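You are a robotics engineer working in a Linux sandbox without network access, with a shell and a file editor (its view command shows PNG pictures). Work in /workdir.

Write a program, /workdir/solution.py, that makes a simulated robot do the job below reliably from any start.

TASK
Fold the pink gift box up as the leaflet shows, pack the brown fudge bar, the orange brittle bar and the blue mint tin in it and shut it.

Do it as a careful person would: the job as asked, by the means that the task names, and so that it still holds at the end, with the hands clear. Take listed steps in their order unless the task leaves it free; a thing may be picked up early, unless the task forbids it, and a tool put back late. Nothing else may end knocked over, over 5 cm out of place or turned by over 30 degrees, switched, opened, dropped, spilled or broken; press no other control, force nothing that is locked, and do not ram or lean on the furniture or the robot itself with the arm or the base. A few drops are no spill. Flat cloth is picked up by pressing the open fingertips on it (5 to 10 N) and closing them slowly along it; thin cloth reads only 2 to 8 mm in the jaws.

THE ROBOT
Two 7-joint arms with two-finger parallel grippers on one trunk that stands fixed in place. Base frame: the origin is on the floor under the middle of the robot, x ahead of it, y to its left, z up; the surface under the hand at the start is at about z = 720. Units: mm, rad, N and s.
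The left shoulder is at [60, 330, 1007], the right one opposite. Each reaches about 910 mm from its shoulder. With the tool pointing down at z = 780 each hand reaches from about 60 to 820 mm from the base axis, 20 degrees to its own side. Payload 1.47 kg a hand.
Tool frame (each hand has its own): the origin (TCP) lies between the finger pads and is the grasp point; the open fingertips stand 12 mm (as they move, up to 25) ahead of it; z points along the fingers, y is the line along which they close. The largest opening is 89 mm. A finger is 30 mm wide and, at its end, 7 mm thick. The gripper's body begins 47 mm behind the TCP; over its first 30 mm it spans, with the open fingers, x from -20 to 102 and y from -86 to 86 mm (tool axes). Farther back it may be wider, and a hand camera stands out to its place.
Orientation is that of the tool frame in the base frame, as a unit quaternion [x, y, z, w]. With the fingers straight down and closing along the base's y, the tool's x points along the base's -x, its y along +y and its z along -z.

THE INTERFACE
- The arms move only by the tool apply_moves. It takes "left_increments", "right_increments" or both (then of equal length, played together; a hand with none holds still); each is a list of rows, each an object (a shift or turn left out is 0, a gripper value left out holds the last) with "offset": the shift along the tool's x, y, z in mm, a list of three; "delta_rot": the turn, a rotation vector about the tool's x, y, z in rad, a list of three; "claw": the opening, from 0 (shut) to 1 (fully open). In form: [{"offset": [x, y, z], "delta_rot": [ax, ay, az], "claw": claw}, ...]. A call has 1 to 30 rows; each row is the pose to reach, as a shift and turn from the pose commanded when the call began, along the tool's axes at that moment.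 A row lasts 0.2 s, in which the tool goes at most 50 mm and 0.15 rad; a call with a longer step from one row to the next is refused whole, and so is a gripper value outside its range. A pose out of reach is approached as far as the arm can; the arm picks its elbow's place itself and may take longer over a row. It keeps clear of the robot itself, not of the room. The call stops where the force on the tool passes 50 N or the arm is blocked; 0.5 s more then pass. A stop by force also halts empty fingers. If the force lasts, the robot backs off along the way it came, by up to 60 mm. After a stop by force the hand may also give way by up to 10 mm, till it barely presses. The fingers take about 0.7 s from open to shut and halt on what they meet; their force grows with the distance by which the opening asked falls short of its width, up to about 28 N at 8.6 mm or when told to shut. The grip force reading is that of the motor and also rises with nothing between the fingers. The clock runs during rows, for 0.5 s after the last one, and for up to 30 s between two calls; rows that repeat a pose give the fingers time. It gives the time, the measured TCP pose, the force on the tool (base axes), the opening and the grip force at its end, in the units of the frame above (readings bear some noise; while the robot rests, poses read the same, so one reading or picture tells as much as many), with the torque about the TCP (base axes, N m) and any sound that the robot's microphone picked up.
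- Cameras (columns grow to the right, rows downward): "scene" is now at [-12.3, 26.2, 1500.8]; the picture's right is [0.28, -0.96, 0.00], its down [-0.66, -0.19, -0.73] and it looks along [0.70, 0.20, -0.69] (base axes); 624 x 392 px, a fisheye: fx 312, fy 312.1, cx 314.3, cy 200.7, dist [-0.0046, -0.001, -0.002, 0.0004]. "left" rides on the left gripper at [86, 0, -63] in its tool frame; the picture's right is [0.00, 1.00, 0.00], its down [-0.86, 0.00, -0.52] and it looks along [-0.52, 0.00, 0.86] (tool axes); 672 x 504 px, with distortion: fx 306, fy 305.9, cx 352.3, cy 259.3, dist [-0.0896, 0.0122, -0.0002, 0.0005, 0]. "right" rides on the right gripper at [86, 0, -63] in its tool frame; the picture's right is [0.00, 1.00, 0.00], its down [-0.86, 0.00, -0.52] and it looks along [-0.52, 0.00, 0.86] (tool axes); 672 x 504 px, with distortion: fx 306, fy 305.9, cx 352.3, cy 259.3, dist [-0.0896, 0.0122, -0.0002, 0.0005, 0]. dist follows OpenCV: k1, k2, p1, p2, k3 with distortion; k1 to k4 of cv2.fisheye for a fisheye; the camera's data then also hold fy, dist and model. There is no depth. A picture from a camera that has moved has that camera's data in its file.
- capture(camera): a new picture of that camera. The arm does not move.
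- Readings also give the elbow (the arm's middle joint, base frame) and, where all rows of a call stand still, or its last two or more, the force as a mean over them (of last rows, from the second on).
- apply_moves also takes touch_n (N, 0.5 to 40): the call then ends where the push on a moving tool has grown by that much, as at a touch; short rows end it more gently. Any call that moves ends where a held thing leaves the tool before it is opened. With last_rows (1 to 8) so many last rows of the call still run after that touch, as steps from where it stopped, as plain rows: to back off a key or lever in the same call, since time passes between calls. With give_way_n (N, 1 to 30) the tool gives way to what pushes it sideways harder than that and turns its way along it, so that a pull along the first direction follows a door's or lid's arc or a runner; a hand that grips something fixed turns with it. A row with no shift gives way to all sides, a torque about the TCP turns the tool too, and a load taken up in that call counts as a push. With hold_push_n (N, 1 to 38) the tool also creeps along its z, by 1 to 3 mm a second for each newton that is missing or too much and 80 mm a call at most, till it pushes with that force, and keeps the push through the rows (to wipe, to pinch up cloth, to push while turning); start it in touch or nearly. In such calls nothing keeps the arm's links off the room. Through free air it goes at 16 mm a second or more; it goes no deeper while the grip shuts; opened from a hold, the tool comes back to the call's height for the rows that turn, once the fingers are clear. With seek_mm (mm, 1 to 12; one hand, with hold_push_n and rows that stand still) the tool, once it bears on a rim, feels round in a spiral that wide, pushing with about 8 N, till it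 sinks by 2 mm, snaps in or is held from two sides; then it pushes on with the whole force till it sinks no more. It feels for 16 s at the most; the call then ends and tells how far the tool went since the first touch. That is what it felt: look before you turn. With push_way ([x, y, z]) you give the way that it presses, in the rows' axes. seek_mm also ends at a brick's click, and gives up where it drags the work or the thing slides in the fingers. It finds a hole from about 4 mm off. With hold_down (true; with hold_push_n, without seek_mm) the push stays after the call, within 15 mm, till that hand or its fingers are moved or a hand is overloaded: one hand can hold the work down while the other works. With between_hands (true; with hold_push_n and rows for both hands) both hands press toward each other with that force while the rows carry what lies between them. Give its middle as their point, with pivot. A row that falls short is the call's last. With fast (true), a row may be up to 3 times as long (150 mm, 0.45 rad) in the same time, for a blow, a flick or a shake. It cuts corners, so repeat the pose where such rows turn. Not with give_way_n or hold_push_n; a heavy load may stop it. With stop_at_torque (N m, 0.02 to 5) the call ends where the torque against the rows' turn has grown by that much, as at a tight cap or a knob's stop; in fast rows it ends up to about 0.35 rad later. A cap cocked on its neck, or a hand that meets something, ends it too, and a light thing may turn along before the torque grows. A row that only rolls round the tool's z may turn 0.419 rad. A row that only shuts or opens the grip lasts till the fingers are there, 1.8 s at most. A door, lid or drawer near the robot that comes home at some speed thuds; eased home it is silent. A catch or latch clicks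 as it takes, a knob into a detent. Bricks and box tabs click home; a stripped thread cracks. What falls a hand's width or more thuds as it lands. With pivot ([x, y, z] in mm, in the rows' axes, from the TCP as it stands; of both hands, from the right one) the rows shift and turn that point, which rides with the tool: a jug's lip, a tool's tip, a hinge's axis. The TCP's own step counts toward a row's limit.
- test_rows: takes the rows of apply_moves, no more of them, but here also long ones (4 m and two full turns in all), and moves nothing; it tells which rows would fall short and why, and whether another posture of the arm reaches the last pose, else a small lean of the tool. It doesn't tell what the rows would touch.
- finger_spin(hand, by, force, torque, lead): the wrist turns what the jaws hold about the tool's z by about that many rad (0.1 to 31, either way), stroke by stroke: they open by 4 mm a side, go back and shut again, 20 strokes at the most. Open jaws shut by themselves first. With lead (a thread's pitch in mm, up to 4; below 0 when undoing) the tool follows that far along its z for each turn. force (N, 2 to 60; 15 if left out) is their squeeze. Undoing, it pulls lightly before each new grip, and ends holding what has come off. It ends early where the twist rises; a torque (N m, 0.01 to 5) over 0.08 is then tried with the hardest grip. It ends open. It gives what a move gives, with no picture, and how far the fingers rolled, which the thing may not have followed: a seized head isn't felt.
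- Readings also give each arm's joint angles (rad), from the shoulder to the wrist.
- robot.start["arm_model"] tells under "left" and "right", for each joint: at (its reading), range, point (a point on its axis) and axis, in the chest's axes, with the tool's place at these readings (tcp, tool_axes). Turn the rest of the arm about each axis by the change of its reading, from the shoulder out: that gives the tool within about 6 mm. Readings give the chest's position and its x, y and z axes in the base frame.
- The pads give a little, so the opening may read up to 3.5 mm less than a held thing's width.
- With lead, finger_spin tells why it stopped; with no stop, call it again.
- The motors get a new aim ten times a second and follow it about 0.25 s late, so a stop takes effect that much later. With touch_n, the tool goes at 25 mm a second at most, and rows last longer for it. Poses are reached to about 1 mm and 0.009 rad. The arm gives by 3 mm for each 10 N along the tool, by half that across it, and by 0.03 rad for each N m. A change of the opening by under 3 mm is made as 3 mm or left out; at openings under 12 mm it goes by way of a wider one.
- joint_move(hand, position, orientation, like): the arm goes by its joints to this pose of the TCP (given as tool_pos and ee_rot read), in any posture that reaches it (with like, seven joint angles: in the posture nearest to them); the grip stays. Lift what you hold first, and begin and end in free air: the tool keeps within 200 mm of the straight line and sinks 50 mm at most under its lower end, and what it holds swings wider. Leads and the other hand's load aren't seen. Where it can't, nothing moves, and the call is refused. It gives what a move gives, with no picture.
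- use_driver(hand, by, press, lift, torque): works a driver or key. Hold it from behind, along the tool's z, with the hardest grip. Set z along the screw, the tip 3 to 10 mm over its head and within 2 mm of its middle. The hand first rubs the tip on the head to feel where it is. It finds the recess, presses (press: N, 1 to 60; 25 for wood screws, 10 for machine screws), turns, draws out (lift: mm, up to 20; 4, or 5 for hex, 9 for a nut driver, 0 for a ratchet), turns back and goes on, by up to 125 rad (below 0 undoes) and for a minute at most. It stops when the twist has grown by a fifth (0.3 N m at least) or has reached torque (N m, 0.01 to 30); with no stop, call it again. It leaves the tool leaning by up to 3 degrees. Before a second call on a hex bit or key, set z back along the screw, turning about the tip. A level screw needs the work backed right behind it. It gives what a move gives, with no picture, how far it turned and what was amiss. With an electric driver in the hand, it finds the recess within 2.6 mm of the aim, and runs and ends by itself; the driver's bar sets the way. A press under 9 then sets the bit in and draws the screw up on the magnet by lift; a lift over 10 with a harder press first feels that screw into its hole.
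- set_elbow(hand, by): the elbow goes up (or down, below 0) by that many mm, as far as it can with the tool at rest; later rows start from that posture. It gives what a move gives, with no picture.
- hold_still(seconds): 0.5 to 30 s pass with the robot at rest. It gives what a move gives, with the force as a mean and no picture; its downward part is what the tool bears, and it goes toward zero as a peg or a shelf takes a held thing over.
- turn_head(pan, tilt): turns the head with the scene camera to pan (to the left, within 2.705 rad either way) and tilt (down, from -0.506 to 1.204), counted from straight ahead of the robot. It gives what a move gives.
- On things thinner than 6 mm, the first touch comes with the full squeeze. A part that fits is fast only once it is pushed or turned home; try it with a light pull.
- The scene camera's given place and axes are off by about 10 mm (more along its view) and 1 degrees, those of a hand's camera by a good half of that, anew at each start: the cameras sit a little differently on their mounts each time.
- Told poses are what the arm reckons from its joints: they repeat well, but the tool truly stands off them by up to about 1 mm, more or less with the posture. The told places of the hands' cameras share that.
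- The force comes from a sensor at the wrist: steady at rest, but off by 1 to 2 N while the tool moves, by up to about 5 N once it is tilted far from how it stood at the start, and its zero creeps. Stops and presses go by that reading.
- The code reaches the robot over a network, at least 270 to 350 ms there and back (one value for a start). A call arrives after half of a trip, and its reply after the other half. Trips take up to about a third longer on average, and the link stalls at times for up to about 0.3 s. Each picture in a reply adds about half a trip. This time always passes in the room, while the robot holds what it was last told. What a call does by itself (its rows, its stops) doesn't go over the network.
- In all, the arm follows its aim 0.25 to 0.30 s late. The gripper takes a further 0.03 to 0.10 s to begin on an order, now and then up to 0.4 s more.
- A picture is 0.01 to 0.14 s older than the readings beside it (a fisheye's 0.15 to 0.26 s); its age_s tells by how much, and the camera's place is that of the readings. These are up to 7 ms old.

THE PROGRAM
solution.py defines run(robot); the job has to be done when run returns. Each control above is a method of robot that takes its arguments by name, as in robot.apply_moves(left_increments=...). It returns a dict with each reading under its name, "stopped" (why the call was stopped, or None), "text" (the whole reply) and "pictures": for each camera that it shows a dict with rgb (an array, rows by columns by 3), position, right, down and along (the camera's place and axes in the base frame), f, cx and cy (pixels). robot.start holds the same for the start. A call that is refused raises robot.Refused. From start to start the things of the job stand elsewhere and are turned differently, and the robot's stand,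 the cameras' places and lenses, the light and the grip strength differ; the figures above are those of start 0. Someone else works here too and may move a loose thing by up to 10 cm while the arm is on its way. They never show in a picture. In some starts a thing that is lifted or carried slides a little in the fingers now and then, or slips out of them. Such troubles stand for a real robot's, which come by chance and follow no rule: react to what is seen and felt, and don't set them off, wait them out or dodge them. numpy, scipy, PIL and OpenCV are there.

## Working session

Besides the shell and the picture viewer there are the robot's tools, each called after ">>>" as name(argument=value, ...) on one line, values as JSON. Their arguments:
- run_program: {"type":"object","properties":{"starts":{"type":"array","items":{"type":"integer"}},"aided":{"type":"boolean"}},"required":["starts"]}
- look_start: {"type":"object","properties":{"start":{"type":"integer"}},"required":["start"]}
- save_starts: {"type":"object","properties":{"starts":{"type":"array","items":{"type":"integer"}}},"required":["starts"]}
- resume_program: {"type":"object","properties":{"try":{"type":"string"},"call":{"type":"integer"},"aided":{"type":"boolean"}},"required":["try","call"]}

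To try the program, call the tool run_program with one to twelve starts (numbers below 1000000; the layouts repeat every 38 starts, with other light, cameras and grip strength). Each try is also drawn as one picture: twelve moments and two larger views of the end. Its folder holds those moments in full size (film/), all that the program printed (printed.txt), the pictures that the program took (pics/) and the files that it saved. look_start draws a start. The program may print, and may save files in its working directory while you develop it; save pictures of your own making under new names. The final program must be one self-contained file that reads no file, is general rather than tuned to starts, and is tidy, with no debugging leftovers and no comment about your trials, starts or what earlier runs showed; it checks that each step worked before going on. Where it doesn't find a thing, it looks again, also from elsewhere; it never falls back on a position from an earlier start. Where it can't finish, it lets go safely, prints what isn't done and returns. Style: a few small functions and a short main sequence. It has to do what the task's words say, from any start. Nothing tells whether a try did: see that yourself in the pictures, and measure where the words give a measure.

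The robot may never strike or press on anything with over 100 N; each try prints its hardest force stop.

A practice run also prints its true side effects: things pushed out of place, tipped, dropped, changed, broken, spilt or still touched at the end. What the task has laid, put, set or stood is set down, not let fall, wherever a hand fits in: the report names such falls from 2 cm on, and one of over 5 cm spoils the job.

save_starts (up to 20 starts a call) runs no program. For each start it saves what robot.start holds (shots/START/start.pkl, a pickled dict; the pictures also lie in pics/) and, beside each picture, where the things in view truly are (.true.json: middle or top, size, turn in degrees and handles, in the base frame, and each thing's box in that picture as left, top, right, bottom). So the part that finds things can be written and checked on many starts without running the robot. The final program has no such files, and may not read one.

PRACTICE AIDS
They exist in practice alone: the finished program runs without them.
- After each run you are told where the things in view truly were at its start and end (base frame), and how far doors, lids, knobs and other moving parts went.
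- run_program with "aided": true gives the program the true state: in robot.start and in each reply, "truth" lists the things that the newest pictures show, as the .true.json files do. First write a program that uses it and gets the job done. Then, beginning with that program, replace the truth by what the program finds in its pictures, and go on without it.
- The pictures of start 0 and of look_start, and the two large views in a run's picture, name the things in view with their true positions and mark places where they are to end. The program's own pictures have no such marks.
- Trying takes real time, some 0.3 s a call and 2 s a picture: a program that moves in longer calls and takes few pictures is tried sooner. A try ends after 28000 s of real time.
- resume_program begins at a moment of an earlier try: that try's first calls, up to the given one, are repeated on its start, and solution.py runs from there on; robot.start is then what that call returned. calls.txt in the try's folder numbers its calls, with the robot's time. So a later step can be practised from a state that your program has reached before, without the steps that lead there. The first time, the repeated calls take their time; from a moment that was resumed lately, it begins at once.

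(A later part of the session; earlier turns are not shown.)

```bash
cd /workdir && cat dev/p4.py
```

```text
# ---------------------------------------------------------------- looking

class Job:
    """The robot and what it knows of the scene."""

    def __init__(self, robot):
        self.robot, self.reading = robot, robot.start
        self.arms = [Arm(self, side) for side in ("left", "right")]
        self.cameras = dict.fromkeys(MOUNT_DOUBT, (np.zeros(6), None))
        self.table = Table(View("scene", robot.start["pictures"]["scene"], *self.cameras["scene"]))
        self.box = Box(0, 0, 0)

    def call(self, name, **arguments):
        try:
            self.reading = {**self.reading, **getattr(self.robot, name)(**arguments)}
        except self.robot.Refused as refusal:
            raise Failed(refusal) from None
        return self.reading

    def hands(self):
        """The arm at the box's front and the arm at its lid."""
        return self.arms[::self.box.mirror]

    def clear_height(self):
        return max(90, np.vstack(self.box.outlines())[:, 2].max() - TABLE_Z + 35)

    def look(self, *cameras):
        return [View(c, self.call("capture", camera=c)["pictures"][c], *self.cameras[c]) for c in cameras or self.cameras]

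    def adopt(self, box, views):
        """Keep the box's place, and the cameras' mounts and whites, that these views gave."""
        self.box, self.cameras = box, {view.camera: (view.mount, view.white) for view in views}

    def overviews(self):
        """Views of the whole table, from one set of places after another."""
        for pan, place in ((0, PARKING), (-0.3, (560, 200, 0)), (0.3, (330, 220, 160))):
            for arm in self.arms:
                arm.park(place)
            self.call("turn_head", pan=pan, tilt=0.95)
            yield self.look()


def find_box(job):
    """Search the table for the box, as far folded as it is; returns the views that show it."""
    flat = not any(job.box.angles.values())
    for views in job.overviews():
        box = search_box(views[0], job.box, job.box.yaw + (np.arange(0, 360, 4) if flat else np.arange(-60, 61, 4)))
        box = fit_box(views, box, PANELS, reaches=(30, 30, 20, 12, 8, 5, 3, 2), calibrate=flat)
        if is_shown(views, box):
            job.adopt(box, views)
            return views
    raise Failed("the box was not found")


def find_sweets(job, names, overviews):
    """Search the table for these sweets, in one overview after another."""
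    found = {}
    for views in overviews:
        for name in set(names) - set(found):
            near = spot_sweet(views, name, job.table)
            score, sweet = max((fit_sweet(view, name, near) for view in views), key=lambda fit: fit[0])
            if score > 0.35:
                found[name] = sweet
        if len(found) == len(names):
            return [found[name] for name in names]
    raise Failed(f"the {' and the '.join(set(names) - set(found))} could not be found")


def see_sweet(job, arm, sweet):
    """The sweet as the hand's camera shows it, close to where it is thought to be."""
    score, sweet = fit_sweet(job.look(arm.side)[0], sweet.name, sweet.middle)
    if score < 0.35:
        raise Failed(f"the {sweet.name} is not under the hand")
    return sweet


def survey(job):
    """Learn how the cameras sit on their mounts, from views of the blank from all sides."""
    views = job.look("scene")
    for arm, end in zip(job.hands(), (-1, 1)):
        for x, y, height, camera in ((0, 150, 140, 90), (-30, 70, 220, 180), (0, 30, 90, 270)):
            arm.hover(finger_pose(job.box, (x, 43 + y * end, height), pointing(camera * end)))
            views += job.look(arm.side)
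        arm.park()
    box = fit_box(views, job.box, PANELS, reaches=(16, 12, 8, 5, 3, 2, 2), calibrate=True)
    if not all(is_shown([view], box) for view in views):
        raise Failed("the blank moved")
    job.adopt(box, views)


def stand_back(job):
    """Take each hand to its own end of the box."""
    for arm in sorted(job.arms, key=lambda arm: arm.aim.position[2]):
        arm.rise(job.clear_height())
    for arm, y, camera in zip(job.hands(), (-130, 150), (270, 90)):
        arm.hover(finger_pose(job.box, (0, y, 140), pointing(camera)))


def stand_over(job):
    """Take one hand, open, over the box and the other away."""
    fore, aft = job.hands()
    aft.park()
    fore.hover(finger_pose(job.box, (0, -10, 140), pointing(270)))
    fore.grip(OPEN)


def see_box(job, stand, folds=()):
    """Update the box's place and these folds from a stand, searching for it if it has gone; returns the views."""
    for _ in range(3):
        stand(job)
        views = job.look()
        box = read_folds(views, job.box, folds)
        if is_shown(views, box):
            job.box = box
            return views
        find_box(job)
    raise Failed("the box could not be made out")


def check_box(job, *cameras):
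    """Make sure that the box still lies where it was last seen."""
    views = job.look(*cameras)
    box = fit_box(views, job.box, PANELS)
    if not is_shown(views, box) or np.linalg.norm(box.origin - job.box.origin) > 8 or abs(box.yaw - job.box.yaw) > 4:
        raise Failed("the box has moved")


def achieve(job, what, action, folds, done):
    """Repeat the action till it has run through and the pictures show the folds' angles as done."""
    for _ in range(4):
        trouble = None
        try:
            action()
        except Failed as reason:
            trouble = reason
        see_box(job, stand_back, folds)
        if not trouble and done(*(job.box.angles[name] for fold in folds for name in fold)):
            return
        print(f"Trying again to {what}: {trouble or 'the card did not stay so'}")
    raise Failed(f"could not {what}")


# ---------------------------------------------------------------- moving the sweets

def grasp_pose(name, middle, camera, lean):
    """The pose that holds a sweet low on its sides, the wrist leaning away from the camera."""
    axes = pointing(camera, lean, camera + 180)
    height = max(9, 3.5 + 4.5 * cos(lean) + FINGER * sin(abs(lean)))
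    return Pose(middle + height * UP - (tip_length(SWEETS[name]["width"]) - 4.5) * axes[:, 2], axes)


def way_round_lid(job, start, goal):
    """Stops, at most 200 mm apart, on a way from start to goal that passes beside a raised lid."""
    x, y, _ = job.box.to_box(start)
    aside = np.copysign(150, x)
    corners = [(max(x, aside, key=abs), y, 0), (aside, 0, 0)] if y > 20 and job.box.angles["back"] > 5 else []
    way = [start]
    for point in *map(job.box.to_base, corners), goal:
        way += list(np.linspace(way[-1], point, int(np.linalg.norm(point - way[-1]) / 200 + 1.99))[1:])
    return way


def crowding(pose, width, points):
    """From 0 to 1, how much these points are in the way of a hand that is open for that width."""
    x, y, z = ((points - pose.position) @ pose.axes).T
    fingers = (z < 25) & (abs(x) < 20) & (abs(y) < width / 2 + 30 - 0.45 * z)
    body = (z < -40) & (abs(x - 40) < 70) & (abs(y) < 90)
    return min(1, np.sum(np.where(z < -40, body, fingers)) / 20)


def plan_carry(job, sweet, goal, cameras):
    """The arm and its poses that bring the sweet to goal most easily, ending with the camera on one of these sides."""
    way = way_round_lid(job, sweet.middle, goal)
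    sides = range(0, 360, 30) if sweet.name == "mint tin" else (sweet.yaw, sweet.yaw + 180)
    rims = place_points(job.box, *RIMS[:2])
    rims = rims[rims[:, 2] > TABLE_Z + 2 * CARD]

    def hindrance(pose):
        return 3 * crowding(pose, SWEETS[sweet.name]["width"], rims)

    def plan(arm, lean):
        def best_roll(middle, bearing, choice):
            poses = {wrap(camera - bearing): grasp_pose(sweet.name, middle, camera, lean) for camera in choice}
            return min(poses, key=lambda roll: abs(roll) / 400 + arm.posture(poses[roll])[0] + hindrance(poses[roll]))

        bearings = azimuth((way - arm.shoulder).T)
        rolls = np.linspace(best_roll(way[0], bearings[0], sides), best_roll(goal, bearings[-1], cameras), len(way))
        poses = [grasp_pose(sweet.name, *stop, lean) for stop in zip(way, bearings + rolls)]
        effort = arm.effort([*poses, lifted(poses[0], job.clear_height())])
        return effort + hindrance(poses[0]) + abs(lean - 3) / 30, arm, poses

    return min((plan(arm, lean) for arm in job.arms for lean in (0, 20, -20, 35)), key=lambda plan: plan[0])[1:]


def pick_up(job, arm, sweet, pose):
    """Look at the sweet from above the planned pose and take it where it really lies; returns the pose of the grip."""
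    size = SWEETS[sweet.name]
    arm.hover(pose)
    arm.glide([lifted(pose, 70)._replace(width=size["width"] + 24)] * 3)
    seen = see_sweet(job, arm, sweet)
    twist = turn(UP, wrap(seen.yaw - sweet.yaw, 180))
    pose = Pose(seen.middle + twist @ (pose.position - sweet.middle), twist @ pose.axes)
    for spare in (24, 7):
        arm.glide([lifted(pose, 50)._replace(width=size["width"] + spare)] * 2)
        if arm.lower(pose):
            break
    else:
        raise Failed(f"the fingers have no room beside the {sweet.name}")
    again = see_sweet(job, arm, seen)
    if np.linalg.norm(again.middle - seen.middle) > 12 or abs(wrap(again.yaw - seen.yaw, 180)) > 12:
        raise Failed(f"the {sweet.name} has moved")
    arm.grip(size["grip"])
    if not holds(arm, sweet.name):
        arm.grip(size["width"] + spare)
        raise Failed(f"the {sweet.name} was not gripped")
    return pose


def holds(arm, name):
    return arm.read("finger_force") > 1 and abs(arm.read("width") - SWEETS[name]["width"]) < 3


def bring(job, arm, name, poses):
    """Take the held sweet through the poses, low over the table, to above the last of them."""
    for pose in poses:
        arm.hover(pose, 75)
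        if not holds(arm, name):
            raise Failed(f"the {name} slipped out")


def set_down(arm, name, pose):
    """Lower the sweet to the pose, feeling for room beside it if something is in the way, and let go."""
    along = unit(pose.axes[:, 0] * [1, 1, 0])
    for aside in (0, 3, -3, 6, -6):
        goal = shifted(pose, aside * along - UP)
        arm.glide([shifted(goal, 46 * UP)], 12)
        if arm.lower(goal, 7):
            arm.grip(SWEETS[name]["width"] + 6)
            return
    raise Failed(f"there is no room for the {name}")


def carry(job, sweet, goal, cameras):
    """Take the sweet to goal; if it cannot be set down there, put it back."""
    arm, poses = plan_carry(job, sweet, goal, cameras)
    poses[0] = pick_up(job, arm, sweet, poses[0])
    try:
        bring(job, arm, sweet.name, poses[1:])
        if goal[2] > TABLE_Z:
            check_box(job, arm.side)
        set_down(arm, sweet.name, poses[-1])
    except Failed:
        if holds(arm, sweet.name):
            bring(job, arm, sweet.name, poses[-2::-1])
            set_down(arm, sweet.name, poses[0])
        raise


# ---------------------------------------------------------------- laying the blank ready

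BLANK_MIDDLE = np.array([0, 43.0, 0])
BLANK_AREA = np.c_[np.argwhere(footprint(Box(0, 0, 0)))[::3] - 60.0] @ np.eye(2, 3) * CELL
FINGER_ROOM = np.array([(x * s, y, 0) for s in (1, -1) for x, y in ((165, 15), (136, -55), (40, -183), (153, 158), (13, 273))])
Shove = namedtuple("Shove", "cost arm poses force boxes")


def work_place(job):
    """Where the blank should lie: across the robot's middle, within reach and with room round it."""
    places = []
    spots = grid((530, 0), 220, 10.0, 0).reshape(-1, 1, 3)
    for across, skew in product((0, 180), range(-30, 31, 5)):
        box = Box(0, 0, across + skew)
        fore, aft = (arm.shoulder for arm in job.arms[::box.mirror])
        arms = (spots + box.to_base([(-125, -62, 0), (-40, 15, 0), (-145, 15, 0), (133, 158, 0)]) - [fore, fore, aft, aft])[..., :2]
        reach = np.linalg.norm(arms, axis=2).max(1)
        roll = np.abs(wrap(azimuth(box.axes[:, 0]) - azimuth(arms[:, 3].T)))
        wall = job.table.to_wall(spots + box.to_base([(0, -290, 0), (0, 360, 0)])).min(1)
        free = job.table.free(spots + box.to_base(FINGER_ROOM)).min(1)
        cost = (((spots[:, 0, :2] - [530, -20 * box.mirror]) / [40, 70]) ** 2).sum(1) + (skew / 14) ** 2
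        cost += np.maximum([reach - 690, 3 * (roll - 157), 40 - wall, 5 - free], 0).sum(0) / 5
        places.append((cost.min() + abs(wrap(across - job.box.yaw)) / 25, *spots[cost.argmin(), 0, :2], box.yaw))
    return Box(*min(places)[1:])


def plan_shove(job, points, along, force, boxes):
    """The easiest way to take shut fingers, pressing down with their width along an azimuth, through the points."""
    shoves = []
    for arm in job.arms:
        for camera in (along, along + 180):
            poses = [Pose(point + tip_length(0) * UP, pointing(camera), 0) for point in points]
            cost = arm.effort([lifted(poses[0], 90), poses[0], poses[-1], lifted(poses[-1], 90)]) + abs(wrap(camera - azimuth(points[0] - arm.shoulder))) / 600
            shoves.append(Shove(cost, arm, poses, force, boxes))
    return min(shoves, key=lambda shove: shove.cost)


def plan_drag(job, box, shift):
    """Under a light press the blank follows the fingers for most of their way, without turning."""
    start = box.to_base(BLANK_MIDDLE + CARD * UP) - 0.2 * shift
    boxes = [box.changed(shift * part) for part in np.linspace(0, 1, 5)]
    return plan_shove(job, [start, start + shift / 0.8], azimuth(shift), 6, boxes)


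def plan_spin(job, box, angle, edge):
    """Pushed on an edge near one end, the blank turns about a point toward the other."""
    lever = edge[1] - BLANK_MIDDLE[1]
    side = np.sign(angle * lever) * box.mirror
    pivot = box.to_base(BLANK_MIDDLE - [0, 105**2 / lever, 0])
    start, finger = box.to_base([(side * (edge[0] + gap), edge[1], 0) for gap in (FINGER + 18, FINGER)])
    angles = np.linspace(0, angle, 8)
    points = np.array([start] + [pivot + turn(UP, a) @ (finger - pivot) for a in angles])
    boxes = [Box(*(pivot + turn(UP, a) @ (box.origin - pivot))[:2], box.yaw + a) for a in angles]
    shove = plan_shove(job, points, box.yaw + angle / 2, 4, boxes)
    tight = min(job.table.free(points).min() - 25, job.table.room(boxes[-1].to_base(BLANK_MIDDLE)) - 100,
                job.table.cloth.query(swept_area(boxes))[0].min() - 15, job.table.to_wall(swept_area(boxes)).min() - 25, 0)
    return shove._replace(cost=shove.cost - tight / 5)


def swept_area(boxes):
    return np.vstack([box.to_base(BLANK_AREA) for box in boxes])


def plan_route(job, goal):
    """Shoves that take the blank to goal: turning wherever there is room for it, else dragging."""
    def remaining(box):
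        return goal.to_base(BLANK_MIDDLE) - box.to_base(BLANK_MIDDLE)

    box, route = job.box, []
    while len(route) < 8:
        angle, distance = np.clip(wrap(goal.yaw - box.yaw), -50, 50), np.linalg.norm(remaining(box))
        spins = [plan_spin(job, box, angle, edge) for edge in ((109, 157), (77, -125)) if abs(angle) > 5]
        spins = [spin for spin in spins if spin.cost < 1 or distance < 16]
        if spins:
            route.append(min(spins, key=lambda spin: 100 * spin.cost + np.linalg.norm(remaining(spin.boxes[-1]))))
< truncated lines 336-355 >
...- sweet.middle, axis=1) + 150 * (reach > 690) - 30 * np.minimum(gaps, 0).sum(0)
            carry(job, sweet, spots[cost.argmin()], range(0, 360, 30))
            return True
    return False


def shove_blank(job, shove):
    arm, first = shove.arm, shove.poses[0]
    arm.hover(first)
    arm.press(first, shove.force)
    arm.push([shifted(arm.aim, pose.position - first.position) for pose in shove.poses[1:]], shove.force, -UP, 8)


def lay_ready(job):
    """Put aside the sweets that are in the way and slide the blank to where both hands can work on it."""
    goal = None
    for _ in range(20):
        sweets = find_sweets(job, SWEETS, chain([find_box(job)], job.overviews()))
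        goal = goal or work_place(job)
        route = plan_route(job, goal)
        boxes = [job.box] + [box for shove in route for box in shove.boxes]
        fingers = [pose.position for shove in route for pose in shove.poses]
        try:
            if put_aside(job, sweets, np.vstack([swept_area(boxes), boxes[-1].to_base(FINGER_ROOM), *fingers])):
                continue
            if not route:
                return survey(job)
            shove_blank(job, route[0])
        except Failed as reason:
            print(f"Trying again to lay the blank ready: {reason}")
    raise Failed("could not lay the blank ready")


# ---------------------------------------------------------------- folding

Hold = namedtuple("Hold", "x y camera lean toward force bias", defaults=[(0, 0, 0)])
CREASES = {
    "far side": ((-81.5, 15), Hold(35, -10, 90, 25, 270, 33, (-5, 0, 0))),
    "near side": ((81.5, 15), Hold(-35, -10, 90, 25, 270, 33, (5, 0, 0))),
    "far wing": ((-77, 158), Hold(35, 133, 90, 25, 270, 33, (-5, 0, 0))),
    "near wing": ((77, 158), Hold(-35, 133, 90, 25, 270, 33, (5, 0, 0))),
    "flap": ((0, 198.6), Hold(0, 118, 180, 22, 270, 33, (0, 5, 0))),
}


def pinned(job, worker, start, hold):
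    """Bring the worker over its start, look once more, and have the other hand pin the card down."""
    holder = next(arm for arm in job.arms if arm is not worker)
    axes = pointing(hold.camera, hold.lean, hold.toward)
    lowest = -np.sign(axes[2, :2].round(1)) * [FINGER, 4]
    pose = finger_pose(job.box, (hold.x, hold.y, CARD), axes, lowest)
    worker.hover(start)
    holder.hover(pose)
    check_box(job, worker.side, holder.side)
    return holder.holding(pose, hold.force, job.box.axes @ hold.bias)


def crease(job, name, angle, seconds):
    """Get under the panel's edge, turn the panel over to that angle and keep it there for a while."""
    hinge, hold = CREASES[name]
    arm, length, out = job.hands()[1], PANELS[name]["length"], PANELS[name]["out"]
    radius = 0.75 * length

    def on_back(a):
        return np.array([radius * cos(a) + 1.5 * sin(a), 2 + radius * sin(a) - 1.5 * cos(a)])

    stroke = Stroke(arm, job.box, hinge, out)
    with pinned(job, arm, stroke.pose(length + 9, 0), hold):
        if job.box.angles[name] < 20:
            stroke.pry(length, 15, 38)
        else:
            arm.descend(stroke.pose(length + 14, 4))
        under = [(length * cos(a) - 4, 1 + length * (sin(a) - sin(14))) for a in range(14, 55, 5)]
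        stroke.drive([(length + 1, 1), *under], 40)
        stroke.drive([(6, 0.65 * length), *map(on_back, np.linspace(90, angle, 7))], 5)
        aim = on_back(angle)
        for _ in range(3):
            if azimuth(stroke.place() - [0, 2]) > azimuth(on_back(angle - 3) - [0, 2]) or np.linalg.norm(arm.force()) > 22:
                break
            aim += on_back(angle) - stroke.place()
            stroke.drive([aim] * 2, 3)
        job.call("hold_still", seconds=seconds)
        stroke.glide([*map(on_back, np.linspace(angle, 90, 5)), (length, radius), (length, 60)], 8)


def fold_sides(job):
    for side in ("far", "near"):
        fold = {f"{side} side": 95, f"{side} front ear": -42, f"{side} back ear": -42}
        achieve(job, f"fold the {side} side up", lambda: crease(job, f"{side} side", 156, 8),
                [fold], lambda wall, *ears: wall > 86)


def sweep_ears(job, end):
    """Sweep both ears at the front (-1) or back (1) end far into the box, lifting their tips over the slots."""
    arm = job.hands()[end > 0]
    hold = Hold(0, -85, 90, 20, 270, 15) if end > 0 else Hold(0, 110, 270, 20, 90, 15)

    def behind(side, a):
        along, face = np.array([-side * sin(a), end * cos(a), 0]), np.array([side * cos(a), end * sin(a), 0])
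        lean = np.interp(a, (-30, 45, 110, 152), (0, 30, 30, 0)) * (end < 0)
        height = 6 + np.interp(a, (-30, 55, 110, 152), (0, 1.5, 6, 1)) * (end < 0)
        tip = [81.5 * side, 53.2 * end, height] + 33 * along + face * (1.5 + np.abs(face) @ [FINGER, 4, 0])
        return finger_pose(job.box, tip, pointing(180, lean, 270))

    with pinned(job, arm, behind(1, -75), hold):
        for side in (1, -1):
            arm.glide([lifted(behind(side, -75), 60)])
            arm.descend(behind(side, -75))
            arm.drive([behind(side, a) for a in [*np.linspace(-75, 152, 17), *[152] * (10 if end > 0 else 1)]])
            arm.glide([*(behind(side, a) for a in np.linspace(152, 60, 6)), lifted(behind(side, 60), 60)])


def fold_ears(job):
    for name, end in (("back", 1), ("front", -1)):
        achieve(job, f"fold the {name} ears in", lambda: sweep_ears(job, end),
                [{f"{side} {name} ear": 85} for side in ("near", "far")], lambda *ears: min(ears) > 60)


def roll_front(job, arm):
    """Raise the front wall, roll its top over the ears and press the inner wall down part of the way."""
    if sum(job.box.angles[name] for name in ("front", "top", "inner")) < 25:
        Stroke(arm, job.box, (10, -99), 270).pry(40.5, 13, 52)
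    stroke = Stroke(arm, job.box, (-42, 0), 270)
    rising = [(56.6 + 78 * cos(a), 78 * sin(a) - 9) for a in np.linspace(9, 60, 10)]
    stroke.drive([(153, 3), (141, 1), (137, 1), *rising, (74, 61), (57, 61), (40, 60)], 6)
    stroke.drive([(20, 54), (-5, 43), (-2, 28), (3, 20), (8, 15)], 5)
    job.call("hold_still", seconds=3)
    stroke.glide([(0, 24), (-3, 43), (25, 62), (45, 80), (45, 100)], 10)


def straddle_pose(box, y, z, lean, width=None):
    """The inner fingertip at y, z; with no width given, the outer one just outside the front wall."""
    width = width or (y + 58.5) / cos(lean)
    return finger_pose(box, (-42, y, z), pointing(180, lean, 270), (0, width / 2), width)


def pinch_front(job, arm):
    """Straddle the front wall and squeeze the inner wall against it till its tabs drop into their slots."""
    start = straddle_pose(job.box, -110, 56, 35, 44)
    arm.hover(start, 100)
    arm.glide([arm.aim._replace(width=44), start], 12)
    for points in ([(-65, 59, 35, 44), (-42, 55, 35, 44), (-26, 45, 33, 42)],
                   [(-26, 33, 18), (-27.5, 20, 5), (-28, 4, 0)], [(-36, 4, 0), (-44, 4, 0), (-50, 4, 0)]):
        poses = [straddle_pose(job.box, *point) for point in points]
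        if arm.move(poses, 5) and arm.move(poses[-1:], 5):
            arm.drive(poses[-1:], 5)
    arm.grip(0)
    for _ in range(10):
        if arm.read("width") > 12:
            arm.move([shifted(arm.aim, 2.5 * UP * (arm.force()[2] > -9))] * 3)
    thickness = arm.read("width")
    arm.grip(30)
    arm.rise(70)
    if not 6 < thickness <= 12:
        raise Failed("the inner wall did not go home")


def fold_front(job):
    arm = job.hands()[0]

    def fold():
        with pinned(job, arm, Stroke(arm, job.box, (10, 0), 270).pose(149, 0), Hold(45, 25, -15, 15, 60, 33, (0, -5, 0))):
            if job.box.angles["front"] < 72:
                roll_front(job, arm)
            pinch_front(job, arm)

    locked = {"front": 89, "top": 80, "inner": 99}
    achieve(job, "lock the front wall", fold, [locked], lambda front, *rest: front > 72)
    job.box = job.box.changed(angles={**locked, "near front ear": 90, "far front ear": 90})


def fold_lid_edges(job):
    for name in ("far wing", "near wing"):
        achieve(job, f"fold the {name} in", lambda: crease(job, name, 160, 6), [{name: 96}], lambda wing: wing > 89)
    achieve(job, "fold the flap in", lambda: crease(job, "flap", 104, 0.5), [{"flap": 58}], lambda flap: flap > 35)


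def lift_lid(job):
    arm = job.hands()[1]
    with pinned(job, arm, Stroke(arm, job.box, (0, 0), 90).pose(236, 0), Hold(0, -20, 270, 25, 270, 25, (0, 3, 0))):
        stroke = Stroke(arm, job.box, (0, 0), 90)
        arm.descend(stroke.pose(236, 8))
        stroke.drive([(208, 5)], 8)
        if job.box.angles["back"] + job.box.angles["lid"] < 12:
            arm.touch(stroke.pose(208, 0))
            stroke.origin[2] += stroke.place()[1] - 0.5
            stroke.push_in([(208, 0)] * 10, 9)
            edge = stroke.place()[0]
            arm.aim = stroke.pose(edge, -2)
            stroke.push_in([(edge - 110 * (1 - cos(a)), 110 * sin(a)) for a in np.linspace(0, 22, 12)], 9)
            stroke.drive([(183, 58), (172, 72)], 6)
            stroke.glide([(195, 55), (214, 34), (214, 5)], 12)
        stroke.drive([(203, 3), (189, 4)], 8)
        stroke.drive([(182, 25), (165, 55), (135, 85), (100, 110), (60, 122), (42, 120)], 8)
        job.call("hold_still", seconds=3)
        stroke.glide([(60, 122), (110, 115), (175, 110), (200, 130), (200, 180)], 15)


def raise_lid(job):
    achieve(job, "raise the lid", lambda: lift_lid(job),
            [{"back": 34, "lid": 23}], lambda back, lid: back + lid > 38)


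# ---------------------------------------------------------------- packing and shutting

SEATS = {"fudge bar": (-38, 4.5, CARD), "brittle bar": (38, 4.5, CARD), "mint tin": (0, 3, CARD)}
RIDGE_WAY = np.array([0, -sin(12), -cos(12)])
RIDGE_FORCE = 21


def spread_bars(job, arm):
    """Open the fingers between the bars, which slides them to the sides and leaves room for the tin."""
    def between(width):
        return finger_pose(job.box, (0, 6, 5.5), pointing(270), width=width)

    arm.hover(between(0))
    arm.grip(0)
    arm.descend(between(0))
    arm.drive([between(width) for width in (8, 16, 24, 28, 32, 32, 20, 20)])


def look_inside(job):
    """The sweets that lie flat on the box's floor."""
    view = next(view for view in see_box(job, stand_over) if view.camera == job.hands()[0].side)
    seats = job.box.to_base(list(SEATS.values()))
    fits = [max((fit_sweet(view, name, seat) for seat in seats), key=lambda fit: fit[0]) for name in SWEETS]
    return {sweet.name: sweet for score, sweet in fits if score > 0.45}


def is_seated(box, sweet):
    """Whether the sweet lies where it leaves room for the others and for the flap."""
    x, y, _ = box.to_box(sweet.middle) - SEATS[sweet.name]
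    if sweet.name == "mint tin":
        return abs(x) < 12 and abs(y) < 18
    outward = x * np.sign(SEATS[sweet.name][0])
    return -5 < outward < 20 and -5.5 < y < 8 and abs(wrap(sweet.yaw - box.yaw - 90, 180)) < 10


def pack_next(job, name, inside):
    """Do the next thing that this sweet needs to get to its seat."""
    seat, cameras = SEATS[name], [270]
    if name == "mint tin":
        far, near = (job.box.to_box(inside[bar].middle)[0] for bar in ("fudge bar", "brittle bar"))
        if near - far < 94:
            return spread_bars(job, job.hands()[0])
        seat, cameras = np.add(seat, [(far + near) / 2, 0, 0]), [0, 180]
    job.hands()[0].park()
    sweet = inside.get(name) or find_sweets(job, [name], job.overviews())[0]
    carry(job, sweet, job.box.to_base(seat), [azimuth(job.box.axes @ heading(a)) for a in cameras])


def pack_sweets(job):
    for _ in range(14):
        inside = look_inside(job)
        missing = [name for name in SEATS if name not in inside or not is_seated(job.box, inside[name])]
        if not missing:
            return
        try:
            pack_next(job, missing[0], inside)
        except Failed as reason:
            print(f"Trying again to pack the {missing[0]}: {reason}")
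    raise Failed(f"could not pack the {missing[0]}")


def roll_lid(arm, box, lean):
    """Rock the fingers that pin the lid's ridge to that lean, which the lid then takes."""
    pivot = box.to_box(arm.aim.position + arm.aim.axes @ [7, 0, tip_length(0)])
    now = np.degrees(np.arccos(-arm.aim.axes[2, 2]))
    leans = [*np.linspace(now, lean, int(abs(lean - now) / 2.5) + 2)[1:], lean]
    arm.push([finger_pose(box, pivot, pointing(90, a, 90), (7, 0)) for a in leans],
             RIDGE_FORCE, box.axes @ RIDGE_WAY, hold_down=True)


def close_lid(job):
    """One hand rocks the lid down by its ridge while the other tucks the flap in behind the front wall."""
    fore, aft = job.hands()
    box = job.box
    front, back = Stroke(fore, box, (0, 0), 270), Stroke(aft, box, (0, 0), 90)
    fore.hover(front.pose(75, 48.5, 30))
    aft.hover(back.pose(195, 58, 10))
    check_box(job, fore.side)
    fore.grip(0)
    front.glide([(75, 90, 30)], 30)
    fore.press(front.pose(47, 47, 30), 12, hold_down=True)
    back.glide([(195, 58, 10)], 30)
    back.drive([(120, 56, 35)], 30)
    back.drive([(52, 56, 35)], 8)
    back.drive([(39.5, 55.8, 35)], 4)
    aft.push([aft.aim] * 8, RIDGE_FORCE, box.axes @ RIDGE_WAY, hold_down=True)
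    aft.relieve(RIDGE_FORCE, box.axes @ RIDGE_WAY, box.axes[:, :1])
    fore.glide([shifted(fore.aim, box.axes @ [0, -30, 20])], 10)
    roll_lid(aft, box, 23)
    tuck = [(38.1 + r * cos(a) + 1.5 * sin(a), 80.7 - r * sin(a) + 1.5 * cos(a), 10)
            for a, r in ((10, 24), (25, 24), (40, 23), (55, 22), (70, 21), (82, 20))]
    front.drive([(85, 90, 10), tuck[0]], 10)
    front.drive(tuck[1:], 4)
    for lean in (18, 14):
        roll_lid(aft, box, lean)
    fore.drive([shifted(fore.aim, -9 * UP)], 4)
    roll_lid(aft, box, 9)
    fore.drive([shifted(fore.aim, box.axes @ [0, -25, 10])], 6)
    fore.glide([shifted(fore.aim, box.axes @ [0, -45, 30])])
    for lean in (4, -2):
        roll_lid(aft, box, lean)
    aft.drive([shifted(aft.aim, 16 * UP)], 2)


def shut_box(job):
    achieve(job, "shut the box", lambda: close_lid(job),
            [{"back": 87, "lid": 95, "flap": 85}], lambda back, lid, flap: back + lid > 175)


# ---------------------------------------------------------------- the job

STEPS = {
    "lay the blank ready": lay_ready,
    "fold the sides up": fold_sides,
    "fold the ears in": fold_ears,
    "lock the front wall": fold_front,
    "fold the wings and the flap in": fold_lid_edges,
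    "raise the back wall and the lid": raise_lid,
    "pack the sweets": pack_sweets,
    "shut the box": shut_box,
}


def run(robot):
    job, left = Job(robot), list(STEPS)
    try:
        while left:
            STEPS[left[0]](job)
            left.pop(0)
        print("The box is folded, packed and shut.")
    except Failed as reason:
        print(f"Stopped: {reason}. Not done: {'; '.join(left)}.")
    for arm in job.arms:
        try:
            arm.park()
        except Failed as reason:
            print(f"The {arm.side} hand could not be taken away: {reason}")
```

```bash
cd /workdir && sed -n 332,360p dev/p4.py; cat dev/dbg.py; cat dev/mockall.sh; cat dev/ed.py; cat dev/mockplan.py
```

```text
        spins = [plan_spin(job, box, angle, edge) for edge in ((109, 157), (77, -125)) if abs(angle) > 5]
        spins = [spin for spin in spins if spin.cost < 1 or distance < 16]
        if spins:
            route.append(min(spins, key=lambda spin: 100 * spin.cost + np.linalg.norm(remaining(spin.boxes[-1]))))
        elif distance >= 16:
            route.append(plan_drag(job, box, remaining(box) * min(1, 170 / distance)))
        else:
            break
        box = route[-1].boxes[-1]
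    return route


def put_aside(job, sweets, area):
    """Carry one sweet that lies in the area to a free place; returns whether there was one."""
    area = KDTree(area * [1, 1, 0] + TABLE_Z * UP)
    for sweet in sweets:
        size = SWEETS[sweet.name]
        spine = sweet.middle + np.outer([-0.5, 0, 0.5], heading(sweet.yaw)) * (size["length"] - size["width"])
        if area.query(spine)[0].min() < 34:
            spots = AREA[::2, ::2].reshape(-1, 3)
            reach = np.min([np.linalg.norm((spots - arm.shoulder)[:, :2], axis=1) for arm in job.arms], 0)
            gaps = [area.query(spots)[0] - 75, job.table.free(spots) - 55, job.table.to_wall(spots) - 140, 790 - reach, reach - 280]
            gaps += [np.linalg.norm(spots - other.middle, axis=1) - 115 for other in sweets if other is not sweet]
            cost = np.linalg.norm(spots - sweet.middle, axis=1) + 150 * (reach > 690) - 30 * np.minimum(gaps, 0).sum(0)
            carry(job, sweet, spots[cost.argmin()], range(0, 360, 30))
            return True
    return False




# ================================================================ DEBUG
import pickle, traceback, time
np.set_printoptions(precision=1, suppress=True, linewidth=250)
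TRUE, LOOKS, NPIC = {}, [], [0]
NAMES = dict(zip(SWEETS, ('brown fudge bar', 'orange brittle bar', 'blue mint tin')))
def where(n=3):
    st = [f.name for f in traceback.extract_stack() if f.name not in ('<lambda>', 'where', 'log', '__enter__', '__exit__', 'achieve', 'drive', 'move') and not f.name.startswith('d_')]
    return '/'.join(st[-n:])
def note_truth(reply):
    for t in reply.get('truth') or []: TRUE[t['name'].replace('pink gift box ', '')] = t
def true_box():
    t = TRUE['pink gift box']; b = Box(*t['centre'][:2], t['yaw'])
    side = dict(near='right', far='left') if b.mirror > 0 else dict(near='left', far='right')
    for n in PANELS:
        k = dict(front='front wall', top='wall top', inner='inner wall', back='back wall', flap='lid flap').get(n, n)
        k = k.replace('near', side['near']).replace('far', side['far']).replace('wing', 'lid wing')
        if k in TRUE and 'now' in TRUE[k]: b.angles[n] = TRUE[k]['now']
    return b
def true_sweet(n):
    t = TRUE[NAMES[n]]; return Sweet(n, np.array(t['centre'], float) - 8 * UP, t['yaw'] * (n != 'mint tin'))
def brief(b, names=None): return ' '.join('%s=%.0f' % (''.join(w[0] for w in n.split()) if ' ' in n else n, a) for n, a in b.angles.items() if (abs(a) > .5 if names is None else n in names))
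import builtins
LOG = open('log.txt', 'w')
def print(*a):
    builtins.print(*a, file=LOG, flush=True)
    if any(k in ' '.join(map(str, a[:2])) for k in ('Stopped', 'END', 'Trying', 'The ')): builtins.print(' '.join(map(str, a))[:330], flush=True)
def log(job, *a): print('%4.0f' % job.reading['clock'], *a)
O = dict(globals()); O_call, O_look, O_init = Job.call, Job.look, Job.__init__
def d_init(job, robot):
    note_truth(robot.start); O_init(job, robot); JOB.append(job)
JOB = []
def d_call(job, name, **kw):
    r = O_call(job, name, **kw); note_truth(r)
    st = r['stopped']
    if st and 'as much as was asked' in st: st = 'touch'
    extra = [l for l in r['text'].split('\n') if 'short by' in l or 'sound' in l or 'click' in l or 'thud' in l]
    if name in ('apply_moves', 'joint_move'):
        arm = job.arms['left_increments' not in kw and kw.get('hand') != 'left']; p = arm.measured(); f = arm.force() @ job.box.axes
        line = '%4.0f   %s %s %s F%s w%.1f/%.0f %s %s' % (r['clock'], where(), arm.side[0], job.box.to_box(p.position + p.axes @ [-15, 0, tip_length(arm.read('width'))]), f, arm.read('width'), arm.read('finger_force'), st or '', extra or '')
        TRACE.write(line + ' q%s z%s\n' % (np.round(arm.read('joint angles'), 1), arm.zero)); TRACE.flush()
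        if extra or st and st != 'touch': print(line)
    return r
TRACE = open('trace.txt', 'w')
def d_look(job, *cams):
    views = O_look(job, *cams)
    pics = {v.camera: {**v.picture, 'rgb': cv2.imencode('.jpg', v.picture['rgb'], [1, 97, cv2.IMWRITE_JPEG_SAMPLING_FACTOR, cv2.IMWRITE_JPEG_SAMPLING_FACTOR_444])[1]} for v in views}
    with open('looks.pkl', 'ab') as f:
        pickle.dump(dict(tag=where(4), t=job.reading['clock'], pics=pics, mounts=dict(job.cameras), box=(*job.box.origin[:2], job.box.yaw, job.box.angles), truth=dict(TRUE),
                         reading={k: v for k, v in job.reading.items() if k not in ('pictures', 'truth')}), f)
    return views
Job.call, Job.look, Job.__init__ = d_call, d_look, d_init
def compare(job, tag, hinges=()):
    b = job.box
    if not TRUE: return log(job, tag, b.origin[:2], '%.1f' % b.yaw, brief(b, hinges))
    t = true_box(); log(job, tag, t.origin[:2], t.yaw, 'err', t.to_box(b.origin)[:2], '%.1f' % wrap(b.yaw - t.yaw), *(('seen', brief(b, hinges), '| true', brief(t)) if hinges else ()))
    if USE_TRUTH: job.box = t
def d_find_box(job):
    views = O['find_box'](job); compare(job, 'blank'); return views
def d_survey(job):
    try: O['survey'](job)
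    except Failed as e:
        if not USE_TRUTH: raise
        print('VISION: survey', e)
    compare(job, 'survey'); print('     mounts', *[c[0] for c in job.cameras.values()])
def d_see_box(job, stand, folds=()):
    views = O['see_box'](job, stand, folds); compare(job, where(1), [n for f in folds for n in f]); return views
def d_find_sweets(job, names, *a):
    found = O['find_sweets'](job, names, *a)
    log(job, 'sweets', *['%s%s' % (s.name[0], (s.middle - (true_sweet(s.name).middle if TRUE else 0))[:2].round()) for s in found])
    return found
def d_look_inside(job):
    r = O['look_inside'](job); log(job, 'inside', *['%s%s%d' % (n[0], job.box.to_box(s.middle)[:2].round(), wrap(s.yaw - job.box.yaw - 90, 180)) + (' t%s' % true_box().to_box(true_sweet(n).middle).round() if TRUE else '') for n, s in r.items()]); return r
def d_set_down(arm, name, pose):
    if TRUE:
        arm.job.look(arm.side); p = arm.measured(); log(arm.job, 'inhand', name, (true_sweet(name).middle + 8 * UP - p.position) @ p.axes - [0, 0, tip_length(arm.read('width'))])
    O['set_down'](arm, name, pose)
def d_see_sweet(job, arm, sweet, *a):
    try: s = O['see_sweet'](job, arm, sweet, *a)
    except Failed as e:
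        if not USE_TRUTH: raise
        print('VISION', e); s = sweet
    if not TRUE: log(job, 'see', *s); return s
    t = true_sweet(s.name); log(job, 'see', s.name, arm.side, t.middle, 'err', s.middle - t.middle, wrap(s.yaw - t.yaw, 180))
    return t if USE_TRUTH else s
def d_shove_blank(job, sh):
    b = sh.boxes[-1]; log(job, 'drag' if len(sh.poses) == 2 else 'spin', sh.arm.side, 'to', b.origin[:2], '%.0f' % b.yaw); O['shove_blank'](job, sh)
def d_run(robot):
    try: O['run'](robot)
    except Exception: builtins.print(traceback.format_exc()[-700:])
    job = JOB[0]
    if TRUE:
        job.look(); t = true_box(); log(job, 'END', brief(t), *['%s%d' % (t.to_box(true_sweet(n).middle).round().astype(int), round(wrap(true_sweet(n).yaw - t.yaw - 90, 180))) for n in SWEETS])
for k in list(globals()):
    if k.startswith('d_') and k[2:] in O: globals()[k[2:]] = globals()[k]
cd /workdir; (ARMS=5 python3 dev/mock.py $(seq 0 18) > /tmp/m1.txt 2>&1 & ARMS=5 python3 dev/mock.py $(seq 19 37) > /tmp/m2.txt 2>&1; wait); cat /tmp/m1.txt /tmp/m2.txt | uniq | grep -v 'wall.*overviews/park/hover:l' | grep -B1 -v '^[0-9]' | grep -v '^--' | cut -c1-170 | head -60; grep -E '^(24|33) ' /tmp/m2.txt
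def cut(s,a,b,new):
    i=s.index(a); j=s.index(b,i); return s[:i]+new+s[j:]
def rep(s,a,b):
    assert s.count(a)==1,(a,s.count(a)); return s.replace(a,b)
def load(n): return open('/workdir/dev/%s.py'%n).read()
def save(n,s): open('/workdir/dev/%s.py'%n,'w').write(s)
import sys
src=open('/workdir/dev/mock.py').read().replace("exec(''.join(open('/workdir/dev/p%d.py'%i).read() for i in (1,2,3,4)))","""exec(''.join(open('/workdir/dev/p%d.py'%i).read() for i in (1,2,3,4)).replace("        return effort + hind","        if goal[2]>721 and sweet.name[0]==NAME: print(arm.side,lean,'%.1f %.1f'%(effort,hindrance(poses[0])),rolls,job.box.to_box(sweet.middle),wrap(sweet.yaw-job.box.yaw),np.array([arm.posture(p)[0] for p in poses]),np.array(arm.posture(poses[0])[1]))\\n        return effort + hind"))""")
NAME=sys.argv.pop(1)
exec(src)
```

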